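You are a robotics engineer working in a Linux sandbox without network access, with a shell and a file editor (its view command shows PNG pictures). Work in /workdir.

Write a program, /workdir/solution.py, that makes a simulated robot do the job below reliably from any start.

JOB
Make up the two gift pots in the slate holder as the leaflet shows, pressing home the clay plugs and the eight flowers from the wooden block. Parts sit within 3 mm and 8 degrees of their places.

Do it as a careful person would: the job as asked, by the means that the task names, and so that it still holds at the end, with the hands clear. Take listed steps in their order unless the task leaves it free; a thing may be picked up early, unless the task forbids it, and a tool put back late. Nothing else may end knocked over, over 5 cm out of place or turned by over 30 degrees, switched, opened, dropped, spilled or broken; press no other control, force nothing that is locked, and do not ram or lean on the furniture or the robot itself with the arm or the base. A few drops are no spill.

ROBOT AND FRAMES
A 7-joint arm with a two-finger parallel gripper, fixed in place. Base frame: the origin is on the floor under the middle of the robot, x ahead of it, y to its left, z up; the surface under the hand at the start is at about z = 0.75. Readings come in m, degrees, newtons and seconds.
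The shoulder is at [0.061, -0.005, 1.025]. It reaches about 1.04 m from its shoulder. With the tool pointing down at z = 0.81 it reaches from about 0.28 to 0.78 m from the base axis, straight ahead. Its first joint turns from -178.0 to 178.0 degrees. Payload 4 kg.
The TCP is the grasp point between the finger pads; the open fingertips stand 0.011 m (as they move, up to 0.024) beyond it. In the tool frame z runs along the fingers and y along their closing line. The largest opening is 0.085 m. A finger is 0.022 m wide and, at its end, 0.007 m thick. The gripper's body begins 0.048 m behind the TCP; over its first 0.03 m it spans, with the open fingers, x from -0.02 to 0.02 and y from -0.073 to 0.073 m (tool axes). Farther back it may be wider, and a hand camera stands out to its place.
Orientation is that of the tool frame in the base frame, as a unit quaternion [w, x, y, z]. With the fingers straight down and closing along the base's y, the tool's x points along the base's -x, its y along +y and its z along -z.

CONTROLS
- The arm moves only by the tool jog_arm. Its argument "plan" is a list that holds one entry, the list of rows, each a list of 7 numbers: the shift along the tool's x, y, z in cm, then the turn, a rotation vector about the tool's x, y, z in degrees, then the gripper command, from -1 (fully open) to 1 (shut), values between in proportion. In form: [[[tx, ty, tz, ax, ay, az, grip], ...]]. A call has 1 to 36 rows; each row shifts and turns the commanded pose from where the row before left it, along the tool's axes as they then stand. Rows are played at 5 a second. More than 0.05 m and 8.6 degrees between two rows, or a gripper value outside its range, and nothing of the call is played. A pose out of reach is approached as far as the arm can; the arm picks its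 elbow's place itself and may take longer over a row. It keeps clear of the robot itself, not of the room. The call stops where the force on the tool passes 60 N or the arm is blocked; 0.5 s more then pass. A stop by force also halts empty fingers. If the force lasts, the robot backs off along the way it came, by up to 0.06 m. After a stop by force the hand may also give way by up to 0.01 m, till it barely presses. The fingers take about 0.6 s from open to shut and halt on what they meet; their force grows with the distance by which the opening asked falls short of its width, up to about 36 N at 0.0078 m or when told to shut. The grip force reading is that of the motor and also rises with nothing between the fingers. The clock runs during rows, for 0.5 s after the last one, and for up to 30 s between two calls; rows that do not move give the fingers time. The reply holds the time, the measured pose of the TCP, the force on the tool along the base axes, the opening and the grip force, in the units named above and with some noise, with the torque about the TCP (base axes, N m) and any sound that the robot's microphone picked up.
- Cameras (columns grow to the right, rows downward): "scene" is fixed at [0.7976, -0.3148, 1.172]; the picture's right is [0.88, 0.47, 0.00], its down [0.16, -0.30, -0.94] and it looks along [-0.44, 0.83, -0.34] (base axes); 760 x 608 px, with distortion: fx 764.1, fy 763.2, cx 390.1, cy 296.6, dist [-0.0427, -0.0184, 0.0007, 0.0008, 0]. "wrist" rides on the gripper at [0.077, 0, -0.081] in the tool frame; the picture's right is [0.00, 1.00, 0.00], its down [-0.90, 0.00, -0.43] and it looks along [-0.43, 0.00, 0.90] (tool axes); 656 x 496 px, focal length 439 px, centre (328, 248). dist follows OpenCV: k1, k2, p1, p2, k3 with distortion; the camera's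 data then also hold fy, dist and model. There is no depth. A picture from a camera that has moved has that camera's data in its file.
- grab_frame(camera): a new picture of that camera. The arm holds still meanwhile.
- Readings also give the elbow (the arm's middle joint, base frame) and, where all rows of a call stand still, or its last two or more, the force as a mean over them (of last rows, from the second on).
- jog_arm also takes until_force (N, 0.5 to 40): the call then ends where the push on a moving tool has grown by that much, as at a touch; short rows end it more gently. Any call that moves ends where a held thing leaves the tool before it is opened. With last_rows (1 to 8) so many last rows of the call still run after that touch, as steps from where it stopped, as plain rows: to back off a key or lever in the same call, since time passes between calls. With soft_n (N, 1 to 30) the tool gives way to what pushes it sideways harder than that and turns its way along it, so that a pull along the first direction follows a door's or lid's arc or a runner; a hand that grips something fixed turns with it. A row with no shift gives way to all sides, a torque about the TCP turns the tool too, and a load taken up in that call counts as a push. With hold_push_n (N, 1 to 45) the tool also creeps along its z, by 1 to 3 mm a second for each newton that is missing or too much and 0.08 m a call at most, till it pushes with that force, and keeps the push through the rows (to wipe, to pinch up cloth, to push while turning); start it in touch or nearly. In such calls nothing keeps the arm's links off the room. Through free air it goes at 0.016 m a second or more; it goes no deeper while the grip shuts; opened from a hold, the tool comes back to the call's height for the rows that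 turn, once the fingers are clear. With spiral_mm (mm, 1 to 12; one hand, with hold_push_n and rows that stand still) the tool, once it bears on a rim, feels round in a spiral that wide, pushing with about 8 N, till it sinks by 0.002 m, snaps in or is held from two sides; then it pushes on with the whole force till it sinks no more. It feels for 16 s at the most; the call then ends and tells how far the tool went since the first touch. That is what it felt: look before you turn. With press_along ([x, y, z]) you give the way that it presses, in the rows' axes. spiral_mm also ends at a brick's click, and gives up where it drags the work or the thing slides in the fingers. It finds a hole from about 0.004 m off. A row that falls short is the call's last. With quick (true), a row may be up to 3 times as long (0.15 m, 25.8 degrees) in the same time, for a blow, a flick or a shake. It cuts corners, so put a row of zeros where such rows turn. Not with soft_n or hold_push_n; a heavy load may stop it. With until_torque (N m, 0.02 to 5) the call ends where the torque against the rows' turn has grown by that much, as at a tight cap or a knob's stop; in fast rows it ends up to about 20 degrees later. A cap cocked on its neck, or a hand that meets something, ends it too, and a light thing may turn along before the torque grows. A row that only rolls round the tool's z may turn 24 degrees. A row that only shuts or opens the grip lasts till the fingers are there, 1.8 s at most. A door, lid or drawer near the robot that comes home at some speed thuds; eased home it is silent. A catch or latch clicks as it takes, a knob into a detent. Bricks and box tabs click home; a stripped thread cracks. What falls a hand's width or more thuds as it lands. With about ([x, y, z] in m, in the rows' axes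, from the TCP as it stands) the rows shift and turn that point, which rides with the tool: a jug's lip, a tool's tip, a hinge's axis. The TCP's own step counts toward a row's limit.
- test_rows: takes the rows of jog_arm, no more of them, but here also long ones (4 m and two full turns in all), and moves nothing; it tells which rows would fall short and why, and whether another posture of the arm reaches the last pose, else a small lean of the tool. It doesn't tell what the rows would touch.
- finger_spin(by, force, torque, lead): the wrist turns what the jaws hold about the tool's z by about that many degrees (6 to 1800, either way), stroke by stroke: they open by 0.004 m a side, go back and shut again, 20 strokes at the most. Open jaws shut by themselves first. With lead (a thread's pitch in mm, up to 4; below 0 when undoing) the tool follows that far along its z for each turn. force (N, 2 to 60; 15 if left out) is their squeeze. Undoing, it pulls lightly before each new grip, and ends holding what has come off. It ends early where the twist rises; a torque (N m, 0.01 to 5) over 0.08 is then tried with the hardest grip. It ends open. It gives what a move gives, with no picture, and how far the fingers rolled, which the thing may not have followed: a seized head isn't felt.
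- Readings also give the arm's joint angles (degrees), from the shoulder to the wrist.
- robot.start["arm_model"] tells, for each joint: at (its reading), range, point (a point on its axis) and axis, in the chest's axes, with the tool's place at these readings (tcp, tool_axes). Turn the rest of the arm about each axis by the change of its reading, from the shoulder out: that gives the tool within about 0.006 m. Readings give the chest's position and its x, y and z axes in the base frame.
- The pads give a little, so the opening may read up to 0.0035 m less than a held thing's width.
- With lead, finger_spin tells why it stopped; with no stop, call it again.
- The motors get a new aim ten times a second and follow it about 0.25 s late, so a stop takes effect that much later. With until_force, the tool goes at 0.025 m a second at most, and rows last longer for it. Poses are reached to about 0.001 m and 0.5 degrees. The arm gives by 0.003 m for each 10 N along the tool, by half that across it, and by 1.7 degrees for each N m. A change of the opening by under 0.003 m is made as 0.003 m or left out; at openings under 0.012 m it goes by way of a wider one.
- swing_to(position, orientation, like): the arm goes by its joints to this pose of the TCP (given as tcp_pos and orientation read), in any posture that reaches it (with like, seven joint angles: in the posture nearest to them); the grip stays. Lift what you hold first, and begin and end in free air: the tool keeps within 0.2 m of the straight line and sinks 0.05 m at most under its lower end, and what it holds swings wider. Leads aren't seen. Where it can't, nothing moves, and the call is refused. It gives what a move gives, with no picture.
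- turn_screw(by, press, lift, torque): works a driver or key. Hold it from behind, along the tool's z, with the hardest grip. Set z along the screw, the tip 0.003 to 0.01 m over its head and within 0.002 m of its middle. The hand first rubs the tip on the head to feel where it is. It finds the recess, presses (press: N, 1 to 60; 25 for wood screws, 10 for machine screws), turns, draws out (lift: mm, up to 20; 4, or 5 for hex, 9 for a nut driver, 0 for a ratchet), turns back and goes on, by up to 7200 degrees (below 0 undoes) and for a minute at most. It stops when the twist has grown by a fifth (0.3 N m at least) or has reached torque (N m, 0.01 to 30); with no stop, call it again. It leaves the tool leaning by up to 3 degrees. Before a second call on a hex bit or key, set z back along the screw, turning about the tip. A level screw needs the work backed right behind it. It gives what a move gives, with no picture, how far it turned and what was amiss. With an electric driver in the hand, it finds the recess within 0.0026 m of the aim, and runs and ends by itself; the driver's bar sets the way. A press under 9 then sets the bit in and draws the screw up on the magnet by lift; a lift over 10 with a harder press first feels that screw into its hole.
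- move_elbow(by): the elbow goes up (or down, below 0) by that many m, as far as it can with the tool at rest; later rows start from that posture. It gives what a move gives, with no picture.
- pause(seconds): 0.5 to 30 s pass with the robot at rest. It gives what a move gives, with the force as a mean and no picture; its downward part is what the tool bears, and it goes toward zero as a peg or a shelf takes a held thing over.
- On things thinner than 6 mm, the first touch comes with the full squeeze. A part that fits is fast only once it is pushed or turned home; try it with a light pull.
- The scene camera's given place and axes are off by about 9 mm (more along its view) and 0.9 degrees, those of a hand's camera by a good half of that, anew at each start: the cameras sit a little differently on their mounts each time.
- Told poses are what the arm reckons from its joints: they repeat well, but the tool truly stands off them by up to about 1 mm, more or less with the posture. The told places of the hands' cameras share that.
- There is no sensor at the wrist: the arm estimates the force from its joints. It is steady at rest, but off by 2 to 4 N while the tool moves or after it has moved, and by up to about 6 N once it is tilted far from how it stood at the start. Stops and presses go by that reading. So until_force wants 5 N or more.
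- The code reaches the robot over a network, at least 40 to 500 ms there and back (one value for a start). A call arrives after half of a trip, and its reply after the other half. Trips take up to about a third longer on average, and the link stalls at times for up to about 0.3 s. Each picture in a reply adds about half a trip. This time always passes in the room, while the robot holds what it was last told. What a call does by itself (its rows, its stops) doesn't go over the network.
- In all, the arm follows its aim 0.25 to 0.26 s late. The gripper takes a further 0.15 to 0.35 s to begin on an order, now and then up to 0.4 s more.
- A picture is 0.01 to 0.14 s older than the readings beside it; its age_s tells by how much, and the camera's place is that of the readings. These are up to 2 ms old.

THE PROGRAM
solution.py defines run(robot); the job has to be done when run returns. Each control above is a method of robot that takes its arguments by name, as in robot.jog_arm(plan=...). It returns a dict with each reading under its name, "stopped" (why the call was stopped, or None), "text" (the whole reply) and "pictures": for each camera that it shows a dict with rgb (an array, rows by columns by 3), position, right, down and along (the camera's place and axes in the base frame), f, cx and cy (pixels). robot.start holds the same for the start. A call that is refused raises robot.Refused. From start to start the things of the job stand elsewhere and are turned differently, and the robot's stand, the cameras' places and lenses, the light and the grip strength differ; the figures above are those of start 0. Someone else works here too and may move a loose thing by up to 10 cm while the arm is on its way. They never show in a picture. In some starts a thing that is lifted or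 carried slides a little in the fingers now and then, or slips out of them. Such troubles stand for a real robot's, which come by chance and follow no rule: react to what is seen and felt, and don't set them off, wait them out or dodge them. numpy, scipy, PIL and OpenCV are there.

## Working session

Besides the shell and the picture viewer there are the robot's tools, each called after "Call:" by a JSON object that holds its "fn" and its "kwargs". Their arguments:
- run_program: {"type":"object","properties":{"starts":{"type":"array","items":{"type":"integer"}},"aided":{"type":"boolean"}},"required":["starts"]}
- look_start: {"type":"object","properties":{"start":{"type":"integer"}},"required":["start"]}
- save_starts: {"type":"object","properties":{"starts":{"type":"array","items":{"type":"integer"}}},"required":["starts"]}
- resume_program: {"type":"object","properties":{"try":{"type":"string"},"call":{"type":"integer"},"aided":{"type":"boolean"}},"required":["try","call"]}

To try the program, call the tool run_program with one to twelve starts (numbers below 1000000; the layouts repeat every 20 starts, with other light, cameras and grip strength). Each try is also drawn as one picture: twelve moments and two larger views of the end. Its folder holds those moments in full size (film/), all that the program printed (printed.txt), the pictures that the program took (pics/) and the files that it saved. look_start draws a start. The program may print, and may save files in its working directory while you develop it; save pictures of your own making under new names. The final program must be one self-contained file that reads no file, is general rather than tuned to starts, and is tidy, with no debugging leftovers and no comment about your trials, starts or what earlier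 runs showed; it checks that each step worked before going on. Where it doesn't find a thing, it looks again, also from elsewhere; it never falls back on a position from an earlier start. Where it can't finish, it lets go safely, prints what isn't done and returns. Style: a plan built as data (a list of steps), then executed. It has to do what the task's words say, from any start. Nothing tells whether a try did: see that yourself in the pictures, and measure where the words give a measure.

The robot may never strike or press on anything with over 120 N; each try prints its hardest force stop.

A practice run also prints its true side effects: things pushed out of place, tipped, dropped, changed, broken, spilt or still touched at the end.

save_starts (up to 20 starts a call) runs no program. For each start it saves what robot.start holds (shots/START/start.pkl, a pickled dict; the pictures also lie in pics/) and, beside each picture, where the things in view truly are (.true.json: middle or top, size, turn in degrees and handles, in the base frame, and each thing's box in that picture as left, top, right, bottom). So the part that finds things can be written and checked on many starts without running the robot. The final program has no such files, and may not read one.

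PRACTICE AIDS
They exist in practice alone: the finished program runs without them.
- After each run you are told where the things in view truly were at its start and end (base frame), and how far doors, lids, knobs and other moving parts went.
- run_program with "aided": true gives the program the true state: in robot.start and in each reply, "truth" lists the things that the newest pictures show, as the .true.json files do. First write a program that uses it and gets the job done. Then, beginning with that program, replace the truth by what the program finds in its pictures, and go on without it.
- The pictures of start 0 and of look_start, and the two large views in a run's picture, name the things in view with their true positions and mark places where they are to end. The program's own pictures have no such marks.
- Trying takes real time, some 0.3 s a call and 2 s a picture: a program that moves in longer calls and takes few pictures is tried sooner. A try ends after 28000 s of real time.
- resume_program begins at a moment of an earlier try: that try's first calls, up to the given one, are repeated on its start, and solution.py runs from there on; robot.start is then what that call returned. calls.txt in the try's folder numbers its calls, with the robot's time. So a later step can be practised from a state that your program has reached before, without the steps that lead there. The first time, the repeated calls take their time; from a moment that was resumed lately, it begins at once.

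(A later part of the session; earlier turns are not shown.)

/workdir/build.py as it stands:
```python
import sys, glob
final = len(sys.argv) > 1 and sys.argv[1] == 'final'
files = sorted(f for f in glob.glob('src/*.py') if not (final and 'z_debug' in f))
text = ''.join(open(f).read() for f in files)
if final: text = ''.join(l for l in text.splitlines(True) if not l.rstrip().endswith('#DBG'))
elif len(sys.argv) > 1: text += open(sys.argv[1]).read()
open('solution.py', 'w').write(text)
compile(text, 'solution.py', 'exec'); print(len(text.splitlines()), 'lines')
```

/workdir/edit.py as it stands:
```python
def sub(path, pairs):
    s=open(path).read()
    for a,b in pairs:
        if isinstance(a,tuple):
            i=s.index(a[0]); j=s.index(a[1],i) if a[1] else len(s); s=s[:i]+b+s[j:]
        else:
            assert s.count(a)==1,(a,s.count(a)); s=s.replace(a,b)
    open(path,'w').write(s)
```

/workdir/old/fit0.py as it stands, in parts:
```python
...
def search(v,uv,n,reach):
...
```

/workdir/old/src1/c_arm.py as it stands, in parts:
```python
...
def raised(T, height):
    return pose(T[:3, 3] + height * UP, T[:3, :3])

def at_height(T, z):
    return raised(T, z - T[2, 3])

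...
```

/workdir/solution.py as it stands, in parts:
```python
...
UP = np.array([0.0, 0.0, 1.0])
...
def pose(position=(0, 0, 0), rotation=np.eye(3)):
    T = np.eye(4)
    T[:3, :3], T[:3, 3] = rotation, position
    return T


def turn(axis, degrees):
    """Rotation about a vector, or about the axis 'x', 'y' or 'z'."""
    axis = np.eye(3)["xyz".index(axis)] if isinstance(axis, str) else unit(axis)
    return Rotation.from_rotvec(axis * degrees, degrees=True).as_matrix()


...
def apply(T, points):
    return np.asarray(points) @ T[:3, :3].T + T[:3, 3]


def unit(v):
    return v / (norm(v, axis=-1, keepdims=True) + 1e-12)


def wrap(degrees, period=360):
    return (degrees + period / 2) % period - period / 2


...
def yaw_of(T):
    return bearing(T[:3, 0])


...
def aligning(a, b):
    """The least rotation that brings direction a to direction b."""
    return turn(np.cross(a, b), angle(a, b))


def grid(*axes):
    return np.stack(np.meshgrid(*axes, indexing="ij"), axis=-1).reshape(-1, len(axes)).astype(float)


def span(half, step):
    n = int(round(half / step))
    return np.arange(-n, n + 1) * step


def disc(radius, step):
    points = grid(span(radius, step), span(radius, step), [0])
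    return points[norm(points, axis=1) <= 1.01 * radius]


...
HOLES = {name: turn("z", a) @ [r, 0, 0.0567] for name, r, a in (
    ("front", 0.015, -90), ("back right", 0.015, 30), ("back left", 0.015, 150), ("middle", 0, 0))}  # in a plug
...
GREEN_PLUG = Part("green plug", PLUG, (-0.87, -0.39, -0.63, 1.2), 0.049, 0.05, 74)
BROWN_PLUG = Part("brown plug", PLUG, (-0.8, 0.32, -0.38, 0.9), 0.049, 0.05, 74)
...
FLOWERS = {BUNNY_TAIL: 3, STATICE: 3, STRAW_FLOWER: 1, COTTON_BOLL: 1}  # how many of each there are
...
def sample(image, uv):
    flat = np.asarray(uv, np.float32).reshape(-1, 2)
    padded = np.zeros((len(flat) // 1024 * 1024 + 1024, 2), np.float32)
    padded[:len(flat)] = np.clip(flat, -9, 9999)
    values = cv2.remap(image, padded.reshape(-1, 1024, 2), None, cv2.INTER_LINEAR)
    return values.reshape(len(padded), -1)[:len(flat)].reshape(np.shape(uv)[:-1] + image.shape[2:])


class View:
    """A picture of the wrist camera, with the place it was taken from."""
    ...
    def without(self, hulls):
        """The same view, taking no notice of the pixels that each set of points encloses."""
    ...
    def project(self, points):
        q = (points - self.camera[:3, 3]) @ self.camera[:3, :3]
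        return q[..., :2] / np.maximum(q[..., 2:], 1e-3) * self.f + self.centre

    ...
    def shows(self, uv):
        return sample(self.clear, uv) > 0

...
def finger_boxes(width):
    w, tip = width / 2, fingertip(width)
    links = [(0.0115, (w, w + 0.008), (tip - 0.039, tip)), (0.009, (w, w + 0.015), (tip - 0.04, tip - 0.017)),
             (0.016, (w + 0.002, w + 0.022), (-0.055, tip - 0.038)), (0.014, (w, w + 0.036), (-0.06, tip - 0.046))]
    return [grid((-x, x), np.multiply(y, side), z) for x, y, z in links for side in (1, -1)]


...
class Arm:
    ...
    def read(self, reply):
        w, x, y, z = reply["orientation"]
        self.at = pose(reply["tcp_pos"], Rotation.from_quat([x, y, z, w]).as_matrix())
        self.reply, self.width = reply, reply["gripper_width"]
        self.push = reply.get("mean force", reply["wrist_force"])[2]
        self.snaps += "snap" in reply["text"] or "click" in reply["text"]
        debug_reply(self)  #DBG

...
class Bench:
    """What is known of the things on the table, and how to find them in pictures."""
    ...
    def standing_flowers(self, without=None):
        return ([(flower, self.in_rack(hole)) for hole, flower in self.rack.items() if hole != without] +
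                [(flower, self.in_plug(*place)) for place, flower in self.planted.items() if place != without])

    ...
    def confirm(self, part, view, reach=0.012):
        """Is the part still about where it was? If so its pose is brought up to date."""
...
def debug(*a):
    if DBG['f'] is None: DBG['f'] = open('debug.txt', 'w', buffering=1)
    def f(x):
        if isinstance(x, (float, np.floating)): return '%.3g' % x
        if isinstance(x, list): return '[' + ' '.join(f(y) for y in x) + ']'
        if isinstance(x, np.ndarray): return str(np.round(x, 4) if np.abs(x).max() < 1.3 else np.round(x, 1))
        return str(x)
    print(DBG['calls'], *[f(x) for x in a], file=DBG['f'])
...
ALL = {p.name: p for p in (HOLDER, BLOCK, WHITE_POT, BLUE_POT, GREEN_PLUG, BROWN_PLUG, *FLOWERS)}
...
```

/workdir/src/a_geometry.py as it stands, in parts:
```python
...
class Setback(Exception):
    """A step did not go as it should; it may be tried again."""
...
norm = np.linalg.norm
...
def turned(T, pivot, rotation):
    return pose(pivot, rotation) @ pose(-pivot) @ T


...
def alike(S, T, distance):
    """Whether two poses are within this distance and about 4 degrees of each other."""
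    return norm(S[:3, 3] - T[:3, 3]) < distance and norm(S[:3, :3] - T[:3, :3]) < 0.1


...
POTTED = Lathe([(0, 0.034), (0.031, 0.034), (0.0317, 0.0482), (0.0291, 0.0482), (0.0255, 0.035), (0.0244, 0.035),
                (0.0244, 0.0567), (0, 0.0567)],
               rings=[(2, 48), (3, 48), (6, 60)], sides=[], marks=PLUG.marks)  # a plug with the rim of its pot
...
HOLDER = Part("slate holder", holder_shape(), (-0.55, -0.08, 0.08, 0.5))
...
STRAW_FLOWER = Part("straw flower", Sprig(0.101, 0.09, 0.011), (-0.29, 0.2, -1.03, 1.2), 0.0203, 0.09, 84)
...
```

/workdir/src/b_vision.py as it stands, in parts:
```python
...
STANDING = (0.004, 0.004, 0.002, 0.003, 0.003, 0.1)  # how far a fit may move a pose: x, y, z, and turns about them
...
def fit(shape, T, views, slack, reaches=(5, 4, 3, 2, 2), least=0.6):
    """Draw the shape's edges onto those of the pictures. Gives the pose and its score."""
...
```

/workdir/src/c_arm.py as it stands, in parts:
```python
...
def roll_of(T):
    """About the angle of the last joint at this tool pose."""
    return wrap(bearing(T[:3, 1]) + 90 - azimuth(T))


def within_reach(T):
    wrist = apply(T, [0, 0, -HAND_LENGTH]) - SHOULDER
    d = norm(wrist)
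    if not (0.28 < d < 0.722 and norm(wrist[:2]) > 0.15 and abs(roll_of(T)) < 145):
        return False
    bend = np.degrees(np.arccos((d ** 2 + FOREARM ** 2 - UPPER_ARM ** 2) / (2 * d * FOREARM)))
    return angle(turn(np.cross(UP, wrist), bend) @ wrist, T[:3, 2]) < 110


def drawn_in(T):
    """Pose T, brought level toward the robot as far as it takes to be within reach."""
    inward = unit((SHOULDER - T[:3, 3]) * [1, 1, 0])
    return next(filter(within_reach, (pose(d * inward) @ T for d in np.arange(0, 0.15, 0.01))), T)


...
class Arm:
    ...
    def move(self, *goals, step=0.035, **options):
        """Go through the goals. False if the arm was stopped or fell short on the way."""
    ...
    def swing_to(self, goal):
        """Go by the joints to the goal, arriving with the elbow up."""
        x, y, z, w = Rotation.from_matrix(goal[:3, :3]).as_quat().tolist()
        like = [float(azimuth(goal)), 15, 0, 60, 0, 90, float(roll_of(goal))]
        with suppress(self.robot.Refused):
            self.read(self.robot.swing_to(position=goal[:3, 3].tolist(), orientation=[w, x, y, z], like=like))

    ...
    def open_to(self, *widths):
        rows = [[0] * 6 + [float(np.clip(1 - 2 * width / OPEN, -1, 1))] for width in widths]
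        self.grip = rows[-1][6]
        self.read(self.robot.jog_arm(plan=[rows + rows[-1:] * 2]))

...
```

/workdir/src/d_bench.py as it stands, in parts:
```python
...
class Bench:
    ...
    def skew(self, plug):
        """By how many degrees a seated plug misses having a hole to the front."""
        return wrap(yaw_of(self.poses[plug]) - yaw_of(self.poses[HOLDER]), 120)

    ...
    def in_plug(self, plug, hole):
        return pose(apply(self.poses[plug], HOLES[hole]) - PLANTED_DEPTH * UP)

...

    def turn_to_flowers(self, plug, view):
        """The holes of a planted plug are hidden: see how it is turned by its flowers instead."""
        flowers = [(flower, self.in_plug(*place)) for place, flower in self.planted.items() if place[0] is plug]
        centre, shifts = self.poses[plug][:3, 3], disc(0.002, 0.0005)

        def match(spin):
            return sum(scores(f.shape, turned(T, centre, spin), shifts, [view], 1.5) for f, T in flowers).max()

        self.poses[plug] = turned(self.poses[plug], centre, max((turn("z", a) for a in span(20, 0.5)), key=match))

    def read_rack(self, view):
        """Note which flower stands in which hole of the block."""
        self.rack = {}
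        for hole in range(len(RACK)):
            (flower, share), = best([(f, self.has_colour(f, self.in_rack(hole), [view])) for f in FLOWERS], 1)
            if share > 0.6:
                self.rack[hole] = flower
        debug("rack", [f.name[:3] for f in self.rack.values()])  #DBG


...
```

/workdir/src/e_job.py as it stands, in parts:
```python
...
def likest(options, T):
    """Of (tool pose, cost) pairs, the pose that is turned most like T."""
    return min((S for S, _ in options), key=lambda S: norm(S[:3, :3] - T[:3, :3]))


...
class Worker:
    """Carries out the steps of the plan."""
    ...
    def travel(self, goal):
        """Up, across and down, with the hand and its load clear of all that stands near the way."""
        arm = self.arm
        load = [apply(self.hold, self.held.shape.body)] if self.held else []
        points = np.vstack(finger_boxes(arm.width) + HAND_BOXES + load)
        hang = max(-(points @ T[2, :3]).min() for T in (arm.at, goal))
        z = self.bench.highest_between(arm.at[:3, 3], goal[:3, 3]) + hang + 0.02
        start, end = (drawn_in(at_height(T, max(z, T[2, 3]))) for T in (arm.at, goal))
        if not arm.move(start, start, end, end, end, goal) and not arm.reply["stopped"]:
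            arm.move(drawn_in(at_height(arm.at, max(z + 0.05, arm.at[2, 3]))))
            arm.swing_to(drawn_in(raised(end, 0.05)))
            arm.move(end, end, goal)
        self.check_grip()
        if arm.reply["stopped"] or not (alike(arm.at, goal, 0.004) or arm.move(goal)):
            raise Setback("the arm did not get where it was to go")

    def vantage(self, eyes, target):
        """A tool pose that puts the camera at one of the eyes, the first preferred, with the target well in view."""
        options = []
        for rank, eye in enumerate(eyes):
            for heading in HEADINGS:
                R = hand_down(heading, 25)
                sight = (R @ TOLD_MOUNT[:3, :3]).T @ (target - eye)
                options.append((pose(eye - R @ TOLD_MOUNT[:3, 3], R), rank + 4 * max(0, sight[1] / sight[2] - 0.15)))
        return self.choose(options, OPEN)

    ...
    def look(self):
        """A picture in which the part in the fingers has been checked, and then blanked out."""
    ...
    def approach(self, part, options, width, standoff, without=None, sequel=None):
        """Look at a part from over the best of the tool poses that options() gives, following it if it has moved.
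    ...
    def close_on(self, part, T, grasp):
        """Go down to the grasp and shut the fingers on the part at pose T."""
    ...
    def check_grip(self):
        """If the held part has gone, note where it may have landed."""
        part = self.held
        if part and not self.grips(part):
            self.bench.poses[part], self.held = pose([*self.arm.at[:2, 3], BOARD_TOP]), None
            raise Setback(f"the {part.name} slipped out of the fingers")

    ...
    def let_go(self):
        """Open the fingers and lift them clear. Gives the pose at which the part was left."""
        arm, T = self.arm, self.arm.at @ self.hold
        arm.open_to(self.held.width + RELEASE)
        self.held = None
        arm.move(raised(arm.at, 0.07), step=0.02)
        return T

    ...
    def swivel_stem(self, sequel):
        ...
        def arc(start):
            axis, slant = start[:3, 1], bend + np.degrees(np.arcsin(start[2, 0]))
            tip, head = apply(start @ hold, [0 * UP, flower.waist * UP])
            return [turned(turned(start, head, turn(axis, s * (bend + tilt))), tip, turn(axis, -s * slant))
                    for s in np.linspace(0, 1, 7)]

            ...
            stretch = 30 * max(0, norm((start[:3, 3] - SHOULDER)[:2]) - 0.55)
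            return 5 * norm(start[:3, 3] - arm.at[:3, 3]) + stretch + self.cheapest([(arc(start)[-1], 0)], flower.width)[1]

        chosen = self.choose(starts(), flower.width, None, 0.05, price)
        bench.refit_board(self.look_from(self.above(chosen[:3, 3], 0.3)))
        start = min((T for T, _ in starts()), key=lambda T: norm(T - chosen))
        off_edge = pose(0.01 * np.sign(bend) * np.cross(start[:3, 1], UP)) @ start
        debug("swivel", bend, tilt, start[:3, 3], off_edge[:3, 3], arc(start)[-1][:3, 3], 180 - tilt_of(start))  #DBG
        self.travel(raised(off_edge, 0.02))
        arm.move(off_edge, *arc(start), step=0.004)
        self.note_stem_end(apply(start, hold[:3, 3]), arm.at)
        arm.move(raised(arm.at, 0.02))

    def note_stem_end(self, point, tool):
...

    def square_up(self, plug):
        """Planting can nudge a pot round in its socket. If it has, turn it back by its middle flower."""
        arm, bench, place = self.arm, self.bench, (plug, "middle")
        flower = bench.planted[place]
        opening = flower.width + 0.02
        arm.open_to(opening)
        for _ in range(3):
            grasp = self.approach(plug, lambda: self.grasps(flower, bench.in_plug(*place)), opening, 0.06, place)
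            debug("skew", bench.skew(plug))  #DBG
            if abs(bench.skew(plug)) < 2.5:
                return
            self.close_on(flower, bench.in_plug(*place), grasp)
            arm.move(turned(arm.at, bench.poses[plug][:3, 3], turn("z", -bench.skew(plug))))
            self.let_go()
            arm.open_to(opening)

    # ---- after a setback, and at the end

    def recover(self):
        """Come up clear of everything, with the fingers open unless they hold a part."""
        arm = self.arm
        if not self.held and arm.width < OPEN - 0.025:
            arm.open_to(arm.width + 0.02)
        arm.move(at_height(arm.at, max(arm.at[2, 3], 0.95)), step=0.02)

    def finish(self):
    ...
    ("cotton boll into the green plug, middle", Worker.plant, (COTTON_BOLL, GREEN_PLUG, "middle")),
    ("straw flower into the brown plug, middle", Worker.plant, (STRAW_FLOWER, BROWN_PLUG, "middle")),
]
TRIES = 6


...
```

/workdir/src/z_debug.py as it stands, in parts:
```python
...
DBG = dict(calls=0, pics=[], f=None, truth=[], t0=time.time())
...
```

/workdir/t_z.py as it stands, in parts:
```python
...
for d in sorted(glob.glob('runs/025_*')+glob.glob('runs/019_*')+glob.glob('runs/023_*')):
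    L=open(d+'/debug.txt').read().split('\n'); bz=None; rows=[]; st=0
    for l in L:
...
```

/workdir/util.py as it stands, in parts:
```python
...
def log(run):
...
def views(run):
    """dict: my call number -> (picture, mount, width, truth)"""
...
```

View /workdir/v/a.png

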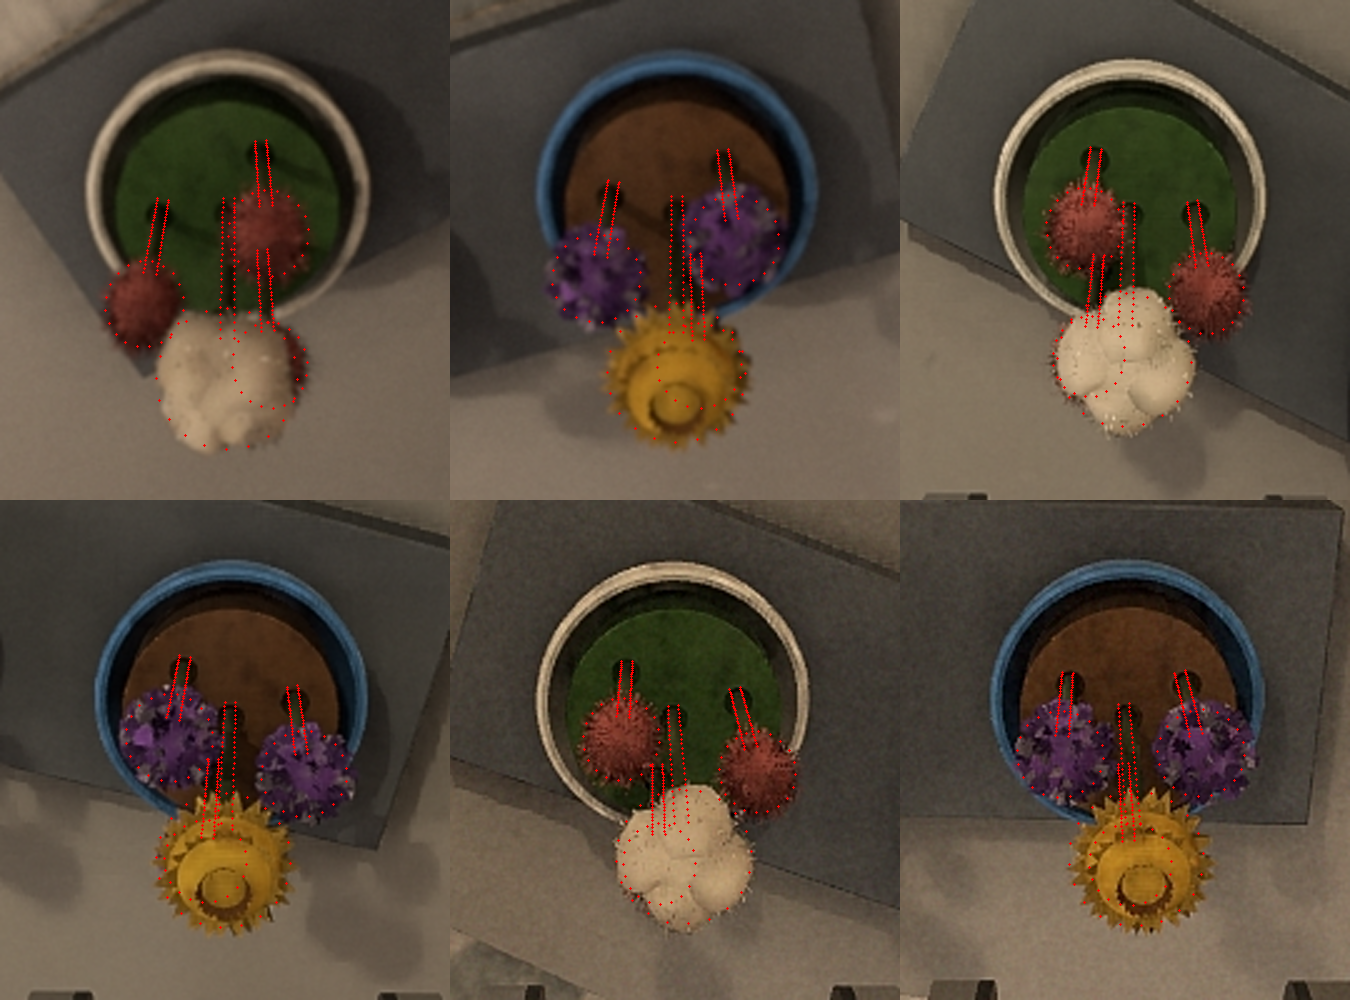

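```bash
cd /workdir && cat > t_yaw.py <<'E'
import sys,re,glob,time
from solution import *
import solution
solution.debug=lambda *a:None
from util import views
C=[]
for d in sorted(sum([glob.glob(f'runs/{a}_*') for a in sys.argv[1:]],[])):
    S=[eval(l) for l in open(d+'/states.txt')]; V=views(d[5:]); out=[]
    for step,plug in (('straw flower into the brown plug, middle',GREEN_PLUG),('clear the hand',BROWN_PLUG)):
        s=[s for s in S if s['step']==step]
        if not s or (plug.name,'middle') not in s[0]['planted']: continue
        s=s[0]; n=max(k for k in V if k<=s['call']); p,mount,w,tr=V[n]; view=View(p,mount); view=view.without([apply(view.tool,b) for b in finger_boxes(w)])
        C.append((s,plug,view,[t for t in tr if t['name'].startswith(plug.name[:5]+' clay')][0]))
for k,stem in ((1.35,1),(1.35,0),(1.15,0),(1.0,0)):
  for f in FLOWERS:
    sh=f.shape; ball = unit(grid(*[(-1, 0, 1)] * 3)) * [sh.radius, sh.radius, sh.height - sh.head]
    sh.hulls=[k*ball+sh.head*UP]+[grid((-0.0022, 0.0022), (-0.0022, 0.0022), (0, sh.head))]*stem
  for off in (0,7.2):
    E=[];Sc=[]
    for s,plug,view,t in C:
        b=Bench(); b.board=np.array(s['board']); b.grey=np.array(s['grey']); b.poses={ALL[p]:np.array(T) for p,T in s['poses'].items()}; b.seated={ALL[p]:x for p,x in s['seated'].items()}
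        b.planted={(ALL[p],h):ALL[f] for (p,h),f in s['planted'].items()}
        b.poses[plug]=b.poses[plug]@pose(rotation=turn('z',off))
        ok=b.confirm(plug,view); E.append(wrap(yaw_of(b.poses[plug])-t['yaw'],120))
    print(k,stem,off,np.round(E,1).tolist())
E
python3 t_yaw.py 023 025 026
```

```text
1.35 1 0 [1.2, -1.7, 0.1, -0.4, -0.5, 0.3, -0.2, 1.2, 1.3, 0.1, -0.4, -0.3, 1.0, 0.4, -0.0, 0.2, 0.3, 0.3, -0.0, 0.1]
1.35 1 7.2 [8.7, 4.9, 8.3, 7.2, 4.7, 7.6, 7.0, 7.8, 7.7, 6.1, 6.6, 5.7, 6.8, 6.5, 6.6, 7.9, 6.4, 7.6, 5.0, 9.2]
1.35 0 0 [0.6, -1.6, 0.1, -0.3, -0.4, -0.3, -0.1, 0.1, -0.8, -0.4, -0.8, -0.7, 1.0, -0.5, -0.1, -0.0, 0.2, 0.1, -0.4, 0.4]
1.35 0 7.2 [5.8, 2.9, 0.6, 1.7, 3.9, 2.5, 0.4, 6.3, 5.8, 4.8, 0.2, -32.0, 5.4, 0.7, 4.7, 4.7, 0.7, 5.6, 4.2, 5.1]
1.15 0 0 [0.6, -0.6, 0.1, -0.4, -0.2, -0.2, -0.0, -0.1, -0.8, -0.2, -0.4, -0.5, 1.1, -0.1, -0.1, -0.1, 0.2, 0.1, -0.4, 0.3]
1.15 0 7.2 [5.3, 2.9, 0.5, 1.4, 3.7, 2.1, 0.5, 4.4, 5.0, 5.1, 2.5, 0.6, 2.1, 0.3, 4.4, 0.7, 0.7, 5.6, 3.8, 5.0]
1.0 0 0 [1.2, -0.4, 0.1, -0.4, 0.4, -1.0, 0.1, -0.2, -0.5, -0.0, -0.3, -0.5, 1.0, -0.2, -0.1, -0.1, 0.2, 0.0, -0.5, 0.4]
1.0 0 7.2 [5.4, 2.8, 0.4, 1.7, 3.6, 2.1, 0.5, 4.2, 4.2, 4.9, -34.4, 1.1, 3.9, 0.2, 4.0, 0.7, 0.7, 5.3, 3.8, 5.0]
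```

```bash
cd /workdir && cat > t_yaw3.py <<'E'
import sys,re,glob,time
from solution import *
import solution
solution.debug=lambda *a:None
from util import views
def by_dark(T, view):
    spins = span(30, 0.5)
    holes = np.vstack([hole + disc(0.0028, 0.0007) for name, hole in HOLES.items() if name != "middle"])
    uv = view.project(np.array([apply(T @ pose(rotation=turn("z", spin)), holes) for spin in spins]))
    light = np.log(sample(view.smooth, uv).mean(axis=-1) + 4); shown = view.shows(uv)
    dark = np.clip(np.median(light[shown]) - light, 0, 1) * shown
    return T @ pose(rotation=turn("z", spins[dark.sum(axis=1).argmax()]))
R={}
for d in sorted(sum([glob.glob(f'runs/{a}_*') for a in sys.argv[1:]],[])):
    S=[eval(l) for l in open(d+'/states.txt')]; V=views(d[5:]); txt=open(d+'/debug.txt').read()
    ns=[(int(m.group(1)),m.group(2)) for m in re.finditer(r'(\d+) (aim|head) ',txt)]
    for n,kind in ns:
        s=[s for s in S if s['call']<n][-1]; plug=GREEN_PLUG if 'green' in s['step'] else BROWN_PLUG
        if kind=='head':
            s=[s for s in S if s['call']>=n][0]
            if (plug.name,'middle') not in s['planted']: continue
        p,mount,w,tr=V[n]; view=View(p,mount); view=view.without([apply(view.tool,b) for b in finger_boxes(w)])
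        t=[t for t in tr if t['name'].startswith(plug.name[:5]+' clay')][0]
        b=Bench(); b.board=np.array(s['board']); b.grey=np.array(s['grey']); b.poses={ALL[p]:np.array(T) for p,T in s['poses'].items()}; b.seated={ALL[p]:x for p,x in s['seated'].items()}
        b.planted={(ALL[p],h):ALL[f] for (p,h),f in s['planted'].items()}
        k=sum(p is plug for p,h in b.planted)
        if kind=='aim':
            m=re.search(r'\n%d hold (.*?) \[(.*?)\].*mine \[(.*?)\]'%n,txt); fl=ALL[m.group(1)]; tip,mine=[np.array(m.group(j).split(),float)/1000 for j in (2,3)]
            H=view.tool@pose(tip,aligning(UP,mine-tip)); view=view.without([apply(H,h) for h in fl.shape.hulls])
            logged=float(re.search(r'\n%d fit .*plug.*err \[.*?\] (\S+)'%n,txt).group(1))
        else: logged=np.nan
        b.confirm(plug,view)
        heads=view.without([apply(T,f.shape.hulls[0]) for f,T in b.standing_flowers()])
        R.setdefault(k,[]).append((logged,wrap(yaw_of(by_dark(b.poses[plug],heads))-t['yaw'],120)))
for k in sorted(R): print(k,'logged',np.round(np.array(R[k])[:,0],1).tolist(),'\n  dark',np.round(np.array(R[k])[:,1],1).tolist())
E
python3 t_yaw3.py 023 025 026
```

```text
0 logged [0.7, -0.0, -0.2, 0.4, 0.0, 0.3, 0.1, -0.4, 0.0, -0.4, -0.1, -0.5, -0.0, -0.4, -0.0, -0.5, 0.4, -0.5, -0.4, -0.1, 0.4, -0.1, 0.1, 0.7] 
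  dark [1.2, -1.1, 0.3, 1.3, -0.0, 0.8, 0.1, 0.1, 1.5, -0.4, -1.1, 0.5, 1.0, 0.6, -0.0, -1.0, 1.5, 1.5, 1.0, 1.3, 0.9, -0.1, 0.6, 1.3]
1 logged [0.3, 0.3, -0.4, -0.4, 0.4, -0.4, 0.1, -0.2, -0.1, 0.4, -0.3, -0.3, -0.2, 0.1, -0.1, -0.1, 0.2, -0.0, 0.6, -0.4, 0.2, 0.6, 0.5] 
  dark [0.1, -3.9, -0.1, 0.9, -0.2, 1.7, -0.4, -0.6, 0.2, 0.9, -0.2, -0.2, 0.6, -0.1, 0.9, 0.3, 1.7, -0.2, 0.7, 1.6, 2.3, 1.7, 1.0]
2 logged [-0.5, 0.6, -0.2, 0.0, -0.7, -0.8, 0.2, -0.3, -0.6, -0.4, -0.4, -0.1, -0.6, -0.4, -0.4, 0.0, -0.4, 0.6, 0.4, -0.4, 0.4, 0.4] 
  dark [0.9, 0.1, 0.6, 2.6, 0.8, 1.7, 0.4, 2.7, 0.7, 2.1, -2.0, -0.5, 0.5, -0.4, -1.7, 1.6, 0.6, 0.1, 2.2, 1.6, 1.1, -0.2]
3 logged [0.1, -0.7, 0.1, 0.0, -1.1, 0.9, -0.2, 1.0, 1.5, 0.3, 0.6, -0.6, 0.2, 0.4, 0.2, 0.0, -0.2, 0.1, -0.8, 0.3, 0.1, 0.3] 
  dark [-0.3, 0.9, 0.8, -0.5, -0.2, 0.6, 2.3, 0.4, 0.4, 1.0, 1.2, 0.0, -0.2, -0.2, -1.0, -1.1, 0.8, -0.3, 1.0, -0.1, 0.2, 0.6]
4 logged [nan, nan, nan, nan, nan, nan, nan, nan, nan, nan, nan, nan, nan, nan, nan, nan, nan, nan, nan, nan] 
  dark [0.7, 2.3, 0.1, 0.1, -0.0, -1.7, 0.3, 0.2, 0.8, 0.6, -0.9, -0.3, -0.5, 1.4, 2.0, -0.3, 1.3, -0.7, -0.0, 0.1]
```

```bash
cd /workdir && cat > e.py <<'E'
from edit import sub
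sub('src/d_bench.py', [
(("    def turn_to_flowers(self", "    def read_rack"), '''    def turn_to_holes(self, plug, view):
        """See how a plug that is full of flowers is turned, by the dark mouths of its holes."""
        view = view.without([apply(T, flower.shape.hulls[0]) for flower, T in self.standing_flowers()])
        mouths = np.vstack([hole + disc(0.0028, 0.0007) for hole in HOLES.values()])
        tries = [self.poses[plug] @ pose(rotation=turn("z", spin)) for spin in span(30, 0.5)]
        uv = view.project(np.array([apply(T, mouths) for T in tries]))
        light, shown = np.log(sample(view.smooth, uv).mean(axis=-1) + 4), view.shows(uv)
        dark = np.clip(np.median(light[shown]) - light, 0, 1) * shown
        self.poses[plug], _ = fit(POTTED, tries[dark.sum(axis=1).argmax()], [view], STANDING, (3, 2, 2))

'''),
])
E
python3 e.py && python3 build.py && python3 - <<'E'
s=open('/workdir/t_yaw.py').read()
s=s[:s.index('for k,stem')]+'''
for off in (0,4,7.2,-12):
    E=[]
    for s,plug,view,t in C:
        b=Bench(); b.board=np.array(s['board']); b.grey=np.array(s['grey']); b.poses={ALL[p]:np.array(T) for p,T in s['poses'].items()}; b.seated={ALL[p]:x for p,x in s['seated'].items()}
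        b.planted={(ALL[p],h):ALL[f] for (p,h),f in s['planted'].items()}
        b.poses[plug]=b.poses[plug]@pose(rotation=turn('z',off))
        ok=b.confirm(plug,view); b.turn_to_holes(plug,view); E.append(wrap(yaw_of(b.poses[plug])-t['yaw'],120))
    print(off,np.round(E,1).tolist())
'''
open('/workdir/t_yaw.py','w').write(s)
E
python3 t_yaw.py 023 025 026
```

```text
1456 lines
0 [0.5, 1.7, 0.1, -0.2, 0.3, -0.9, 0.0, -0.0, 0.0, -0.3, -0.8, -0.6, 1.0, -0.2, 0.1, -0.1, 0.4, -0.0, -0.4, 0.3]
4 [0.5, 1.6, 0.1, -0.3, -0.1, -1.0, -0.0, 0.1, -0.8, -0.1, -0.6, -0.7, 0.6, -0.3, -0.0, -0.1, 0.4, -0.1, -0.4, 0.6]
7.2 [0.4, 1.8, 0.1, -0.2, -0.4, -0.9, -0.2, 0.1, -0.8, -0.2, -0.6, -0.6, 0.7, -0.3, 0.0, 0.0, 0.4, -0.0, -0.4, 0.4]
-12 [0.9, 0.5, 0.2, -0.3, 0.2, -0.1, -0.2, 0.1, 2.5, 0.7, -0.9, -0.7, 0.8, -0.4, 0.1, -0.1, 0.5, -0.1, -0.3, 0.5]
```

```bash
cd /workdir && cat > e.py <<'E'
from edit import sub
sub('src/e_job.py', [
(("    def square_up(self", "    # ---- after a setback"), '''    def square_up(self, plug):
        """Planting can nudge a pot round in its socket. If it has, turn it back by its middle flower."""
        arm, bench, place = self.arm, self.bench, (plug, "middle")
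        flower = bench.planted[place]
        opening = flower.width + 0.02

        def grasps():
            return self.grasps(flower, bench.in_plug(*place))

        for leeway in (3, 4, 5):
            arm.open_to(opening)
            self.approach(HOLDER, grasps, opening, 0.06, place)
            view = self.look()
            if not bench.confirm(plug, view):
                raise Setback(f"the {plug.name} is not to be seen")
            bench.turn_to_holes(plug, view)
            debug("skew", bench.skew(plug))  #DBG
            if abs(bench.skew(plug)) < leeway:
                return
            self.close_on(flower, bench.in_plug(*place), likest(grasps(), arm.at))
            arm.move(turned(arm.at, bench.poses[plug][:3, 3], turn("z", -bench.skew(plug))))
            self.let_go()
        raise Setback(f"the {plug.name} stays askew")

'''),
('''(STRAW_FLOWER, BROWN_PLUG, "middle")),
''', '''(STRAW_FLOWER, BROWN_PLUG, "middle")),
    ("see that the white pot faces the front", Worker.square_up, (GREEN_PLUG,)),
    ("see that the blue pot faces the front", Worker.square_up, (BROWN_PLUG,)),
'''),
])
E
python3 e.py && python3 build.py
```

```text
1466 lines
```

Call:
{"fn": "run_program", "kwargs": {"starts": [93], "aided": true}}

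```text
start 93: the program ran to its end; ended at 151 s after 68 calls; force stops 0; side effects: none; picture: runs/028_start93/film.png
truly, at the start (base frame, m): slate pot holder middle [0.382, 0.053, 0.774], turned -75.0 degrees; white gift pot middle [0.457, 0.391, 0.786], turned 165.0 degrees; blue gift pot middle [0.32, 0.383, 0.786], turned -167.0 degrees; green clay plug middle [0.477, 0.252, 0.788], turned 180.0 degrees; wired bunny tail middle [0.4, -0.117, 0.801], turned -90.0 degrees; wired bunny tail middle [0.45, -0.178, 0.801], turned -90.0 degrees; wired bunny tail middle [0.5, -0.118, 0.801], turned -90.0 degrees; wired cotton boll middle [0.548, -0.178, 0.815], turned -90.0 degrees; brown clay plug middle [0.597, 0.164, 0.788], turned 132.0 degrees; wired statice sprig middle [0.4, -0.177, 0.798], turned -90.0 degrees; wired statice sprig middle [0.45, -0.118, 0.798], turned -90.0 degrees; wired statice sprig middle [0.5, -0.178, 0.798], turned -90.0 degrees; wired straw flower middle [0.549, -0.118, 0.814], turned -90.0 degrees; grey project board middle [0.476, 0.102, 0.754], turned -90.0 degrees; flower block middle [0.475, -0.148, 0.771], turned -90.0 degrees; gift pot pair leaflet middle [0.765, 0.05, 0.883], turned -90.0 degrees
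truly, at the end (base frame, m): slate pot holder middle [0.382, 0.053, 0.774], turned -75.0 degrees; white gift pot middle [0.457, 0.391, 0.786], turned 165.0 degrees; blue gift pot middle [0.32, 0.383, 0.786], turned -167.0 degrees; green clay plug middle [0.477, 0.252, 0.788], turned 180.0 degrees; wired bunny tail middle [0.4, -0.117, 0.801], turned -90.0 degrees; wired bunny tail middle [0.45, -0.178, 0.801], turned -90.0 degrees; wired bunny tail middle [0.5, -0.118, 0.801], turned -90.0 degrees; wired cotton boll middle [0.548, -0.178, 0.815], turned -90.0 degrees; brown clay plug middle [0.597, 0.164, 0.788], turned 132.0 degrees; wired statice sprig middle [0.4, -0.177, 0.798], turned -90.0 degrees; wired statice sprig middle [0.45, -0.118, 0.798], turned -90.0 degrees; wired statice sprig middle [0.5, -0.178, 0.798], turned -90.0 degrees; wired straw flower middle [0.549, -0.118, 0.814], turned -90.0 degrees; grey project board middle [0.476, 0.102, 0.754], turned -90.0 degrees; flower block middle [0.475, -0.148, 0.771], turned -90.0 degrees
find the holder's front: the arm did not get where it was to go
find the holder's front: the arm did not get where it was to go
find the holder's front: the arm did not get where it was to go
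find the holder's front: the arm did not get where it was to go
find the holder's front: the arm did not get where it was to go
find the holder's front: the arm did not get where it was to go
Not done: find the holder's front; white pot into the left socket; blue pot into the right socket; green plug into the white pot; press the green plug home; brown plug into the blue pot; press the brown plug home; bunny tail into the green plug, front; bunny tail into the green plug, back left; bunny tail into the green plug, back right; statice into the brown plug, front; statice into the brown plug, back left; statice into the brown plug, back right; cotton boll into the green plug, middle; straw flower into the brown plug, middle; see that the white pot faces the front; see that the blue pot faces the front
```

```bash
cd /workdir && awk '$1>=13 && $1<=34' runs/028_start93/debug.txt | grep -v direct | cut -c1-300; echo; awk '$1>=13 && $1<=22' runs/025_start93/debug.txt | grep -v direct | cut -c1-300
```

```text
13 fit flower block [ 0.4754 -0.1482  0.7697] yaw 89.6 tilt 0.0 score 0.738 err [0.4 -0.2 -1.3] -0.446 0
14   jog 58 [ 476.7 -146.4  959.8] F [-0.8 0.4 -0.5] w 85.2 g 0.1 J3 -19.2 J7 81.5
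15 fit flower block [ 0.4751 -0.1473  0.7702] yaw 89.5 tilt 0.0 score 0.691 err [0.1 0.7 -0.8] -0.484 0
15 true up [-0.095  -0.1145  0.    ]
15 ===== count the flowers
15 choose [ 0.4411 -0.1382  1.0529] roll 4.93 lean 25 gap 0.255 cost 0.449
16   jog 63 [ 441.6 -138.5 1053.2] F [0.4 0.2 -0.3] w 85.2 g 0.1 J3 -11.4 J7 12
17 fit flower block [ 0.4759 -0.1479  0.7699] yaw 89.6 tilt 0.0 score 0.777 err [0.9 0.1 -1.1] -0.434 0
17 rack [cot sta bun sta str bun sta bun]
17 ===== find the holder's front
17 choose [ 0.1401 -0.0371  1.0502] roll 84.8 lean 25 gap 0.292 cost 0.823
18   jog 67 [ 152.   -40.7 1050.9] F [0.1 1.1 -0.3] w 85.2 g 0.2 J3 36.4 J7 90.1 out of reach, approached as far as the arm can: row 12 (row 12: the arm would meet the robot's body; short by 0.013 m and 3.0 degrees)
19   jog 68 [ 152.4  -41.3 1050.7] F [0.5 1 -0.2] w 85.2 g 0 J3 36.4 J7 89.9
20   jog 69 [ 140.3  -37.1 1100.3] F [0 0.1 -1.2] w 85.2 g 0.1 J3 33 J7 75.5
21   jog 70 [ 139.6  -36.7 1075. ] F [0.1 2 0] w 85.2 g 0 J3 35 J7 76.4 out of reach, approached as far as the arm can: row 2 (row 2: the arm would meet the robot's body; short by 0.025 m and 0.0 degrees)
22   jog 71 [ 139.7  -36.7 1075.2] F [0.1 1.8 0] w 85.2 g 0.1 J3 35 J7 76.4 out of reach, approached as far as the arm can: row 1 (row 1: the arm would meet the robot's body; short by 0.025 m and 0.0 degrees)
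22 SETBACK the arm did not get where it was to go
23   jog 72 [ 139.7  -36.7 1075.2] F [0.2 2.2 0.1] w 85.2 g 0 J3 35 J7 76.4
23 ===== find the holder's front
23 choose [0.6096 0.0798 1.05  ] roll 81.7 lean 25 gap 0.128 cost 0.424
24   jog 77 [ 609.3   79.6 1051. ] F [-0.9 1.1 0] w 85.2 g 0.1 J3 47.1 J7 113
25 fit slate holder [0.382  0.0534 0.7722] yaw 104.9 tilt 0.1 score 0.935 err [-0 0.4 -1.8] -0.14 0
25 lettering 0
25 choose [ 0.1386 -0.037   1.0513] roll 85.2 lean 25 gap 0.294 cost 0.442
26   jog 81 [ 160.5  -29.8 1049.6] F [0.3 1.8 -1.2] w 85.2 g 0 J3 36.8 J7 78.7 out of reach, approached as far as the arm can: row 16 (row 16: the arm would meet the robot's body; short by 0.023 m and 1.0 degrees)
27   jog 82 [ 160.9  -29.7 1049.9] F [0.3 1.9 -1.4] w 85.2 g 0.1 J3 36.9 J7 78.8
28   jog 84 [ 138.5  -37.  1101.4] F [0.7 1.3 -0.6] w 85.2 g 0.2 J3 33 J7 74.9
29   jog 85 [ 138.6  -36.9 1076.7] F [1.1 1 -0.5] w 85.2 g 0 J3 34.6 J7 76 out of reach, approached as far as the arm can: row 2 (row 2: the arm would meet the robot's body; short by 0.025 m and 0.0 degrees)
30   jog 85 [ 138.5  -36.8 1076.5] F [0.8 1.1 -0.8] w 85.2 g 0.1 J3 34.5 J7 76 out of reach, approached as far as the arm can: row 1 (row 1: the arm would meet the robot's body; short by 0.025 m and 0.0 degrees)
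30 SETBACK the arm did not get where it was to go
31   jog 86 [ 138.5  -36.8 1076.5] F [0.7 1.1 -0.6] w 85.2 g 0 J3 34.5 J7 76
31 ===== find the holder's front
31 choose [0.6085 0.0783 1.0509] roll 81.9 lean 25 gap 0.13 cost 0.427
32   jog 91 [ 608.5   76.7 1049.5] F [0.6 1.2 0.1] w 85.2 g 0.2 J3 49.2 J7 114
33 fit slate holder [0.382  0.0534 0.7726] yaw 104.9 tilt 0.1 score 0.932 err [-0 0.4 -1.4] -0.113 0
33 lettering 0.00418
33 choose [ 0.1388 -0.0371  1.0518] roll 85.2 lean 25 gap 0.294 cost 0.442
34   jog 96 [ 160.8  -30.3 1053. ] F [-0.3 1.2 -1.9] w 85.2 g 0 J3 36.5 J7 75.4 out of reach, approached as far as the arm can: row 16 (row 16: the arm would meet the robot's body; short by 0.023 m and 1.0 degrees)

13   jog 48 [ 476.9 -146.5  960.8] F [1.1 -0.4 1.1] w 85.2 g 0.1 J3 0.2 J7 89.7
14 fit flower block [ 0.475  -0.1473  0.7703] yaw 89.5 tilt 0.0 score 0.703 err [-0 0.7 -0.7] -0.503 0
14 true up [-0.122  -0.0886  0.    ]
14 ===== count the flowers
14 choose [ 0.441  -0.1382  1.0529] roll 4.94 lean 25 gap 0.255 cost 0.449
15   jog 53 [ 440.8 -138.1 1053. ] F [0.7 1 -1.1] w 85.2 g 0 J3 5.7 J7 9.6
16 fit flower block [ 0.476 -0.148  0.77 ] yaw 89.6 tilt 0.0 score 0.769 err [1 -0 -1] -0.438 0
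16 rack [cot sta bun sta str bun sta bun]
16 ===== find the holder's front
16 choose [ 0.1402 -0.0372  1.0505] roll 84.9 lean 25 gap 0.293 cost 0.824
17   jog 56 [ 157.7  -43.3 1050.6] F [0.8 1.2 -0.6] w 85.2 g 0.1 J3 37.9 J7 79.3 out of reach, approached as far as the arm can: row 12 (row 12: the arm would meet the robot's body; short by 0.018 m and 4.0 degrees)
18   jog 57 [ 157.7  -43.3 1050.6] F [0.9 1.3 -0.7] w 85.2 g 0.2 J3 37.8 J7 79.1 out of reach, approached as far as the arm can: row 1 (row 1: the arm would meet the robot's body; short by 0.019 m and 4.0 degrees)
19 fit slate holder [0.3842 0.0534 0.7706] yaw -75.2 tilt 0.0 score 0.895 err [2.2 0.4 -3.4] -0.226 0
19 lettering 0.741
19 ===== white pot into the left socket
20   jog 59 [ 157.8  -43.3 1050.6] F [0.8 1.1 -0.8] w 85.2 g 0.2 J3 37.8 J7 79.1
20 choose [0.4591 0.3921 0.8102] roll 0.508 lean 0.000115 gap 0.0567 cost 0.397
21   jog 64 [458.3 393.1 880.8] F [-0.5 -1.3 0.3] w 85.2 g 0.2 J3 -18 J7 -9.4
22 fit white pot [0.458  0.3904 0.7853] yaw -0.0 tilt 0.0 score 0.944 err [1 -0.6 -0.7] 15 0
```

```bash
cd /workdir && cat > e.py <<'E'
from edit import sub
sub('src/e_job.py', [
(("        if not arm.move(start, start, end, end, end, goal) and", "    def vantage"), '''        arm.move(start, start, end, end, end, goal)
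        if not arm.reply["stopped"] and not alike(arm.at, goal, 0.04):
            arm.move(drawn_in(at_height(arm.at, max(z + 0.05, arm.at[2, 3]))))
            arm.swing_to(drawn_in(raised(end, 0.05)))
            arm.move(end, end, goal)
        self.check_grip()
        if arm.reply["stopped"]:
            raise Setback("the arm was stopped on its way")
        if not alike(arm.at, goal, 0.004):
            arm.move(goal)

'''),
('''        self.travel(raised(off_edge, 0.02))
        arm.move(off_edge, *arc(start), step=0.004)
''', '''        self.travel(raised(off_edge, 0.02))
        if not arm.move(off_edge):
            raise Setback("the board's edge is out of reach")
        arm.move(*arc(start), step=0.004)
'''),
])
sub('src/c_arm.py', [
("    if not (0.28 < d < 0.722 and norm(wrist[:2]) > 0.15 and abs(roll_of(T)) < 145):", "    if not (0.28 < d < 0.722 and norm(wrist[:2]) > 0.15 and norm(T[:2, 3]) > 0.2 and abs(roll_of(T)) < 145):"),
])
E
python3 e.py && python3 build.py; grep -h " choose" runs/0{19,23,25}_*/debug.txt | python3 -c "
import sys,re,numpy as np
P=np.array([re.search(r'\[(.*?)\]',l).group(1).split() for l in sys.stdin],float); r=np.hypot(P[:,0],P[:,1]); i=np.argsort(r)[:12]; print(np.c_[r[i],P[i,2]].round(3).tolist())"
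```

```text
1471 lines
[[0.145, 1.05], [0.182, 1.05], [0.227, 1.052], [0.285, 1.05], [0.302, 1.05], [0.333, 1.051], [0.333, 1.05], [0.335, 1.052], [0.337, 1.052], [0.347, 1.051], [0.351, 0.81], [0.352, 1.053]]
```

Call:
{"fn": "run_program", "kwargs": {"starts": [93], "aided": true}}

```text
start 93: the program ran to its end; ended at 528 s after 300 calls; force stops 0; side effects: none; picture: runs/029_start93/film.png
truly, at the start (base frame, m): slate pot holder middle [0.382, 0.053, 0.774], turned -75.0 degrees; white gift pot middle [0.457, 0.391, 0.786], turned 165.0 degrees; blue gift pot middle [0.32, 0.383, 0.786], turned -167.0 degrees; green clay plug middle [0.477, 0.252, 0.788], turned 180.0 degrees; wired bunny tail middle [0.4, -0.117, 0.801], turned -90.0 degrees; wired bunny tail middle [0.45, -0.178, 0.801], turned -90.0 degrees; wired bunny tail middle [0.5, -0.118, 0.801], turned -90.0 degrees; wired cotton boll middle [0.548, -0.178, 0.815], turned -90.0 degrees; brown clay plug middle [0.597, 0.164, 0.788], turned 132.0 degrees; wired statice sprig middle [0.4, -0.177, 0.798], turned -90.0 degrees; wired statice sprig middle [0.45, -0.118, 0.798], turned -90.0 degrees; wired statice sprig middle [0.5, -0.178, 0.798], turned -90.0 degrees; wired straw flower middle [0.549, -0.118, 0.814], turned -90.0 degrees; grey project board middle [0.476, 0.102, 0.754], turned -90.0 degrees; flower block middle [0.475, -0.148, 0.771], turned -90.0 degrees; gift pot pair leaflet middle [0.765, 0.05, 0.883], turned -90.0 degrees
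truly, at the end (base frame, m): slate pot holder middle [0.382, 0.053, 0.774], turned -75.0 degrees; white gift pot middle [0.369, 0.103, 0.796], turned 135.0 degrees; blue gift pot middle [0.397, 0.002, 0.796], turned 132.0 degrees; green clay plug middle [0.369, 0.103, 0.802], turned 165.0 degrees; wired bunny tail middle [0.373, 0.117, 0.854], turned 13.0 degrees; wired bunny tail middle [0.38, 0.092, 0.854], turned -59.0 degrees; wired bunny tail middle [0.355, 0.099, 0.854], turned -87.0 degrees; wired cotton boll middle [0.369, 0.103, 0.869], turned -55.0 degrees; brown clay plug middle [0.397, 0.002, 0.802], turned 166.0 degrees; wired statice sprig middle [0.383, -0.002, 0.851], turned -81.0 degrees; wired statice sprig middle [0.401, 0.017, 0.851], turned 10.0 degrees; wired statice sprig middle [0.408, -0.008, 0.851], turned -69.0 degrees; wired straw flower middle [0.397, 0.002, 0.868], turned -68.0 degrees; grey project board middle [0.476, 0.102, 0.754], turned -90.0 degrees; flower block middle [0.475, -0.148, 0.771], turned -90.0 degrees
Both gift pots are made up.
```

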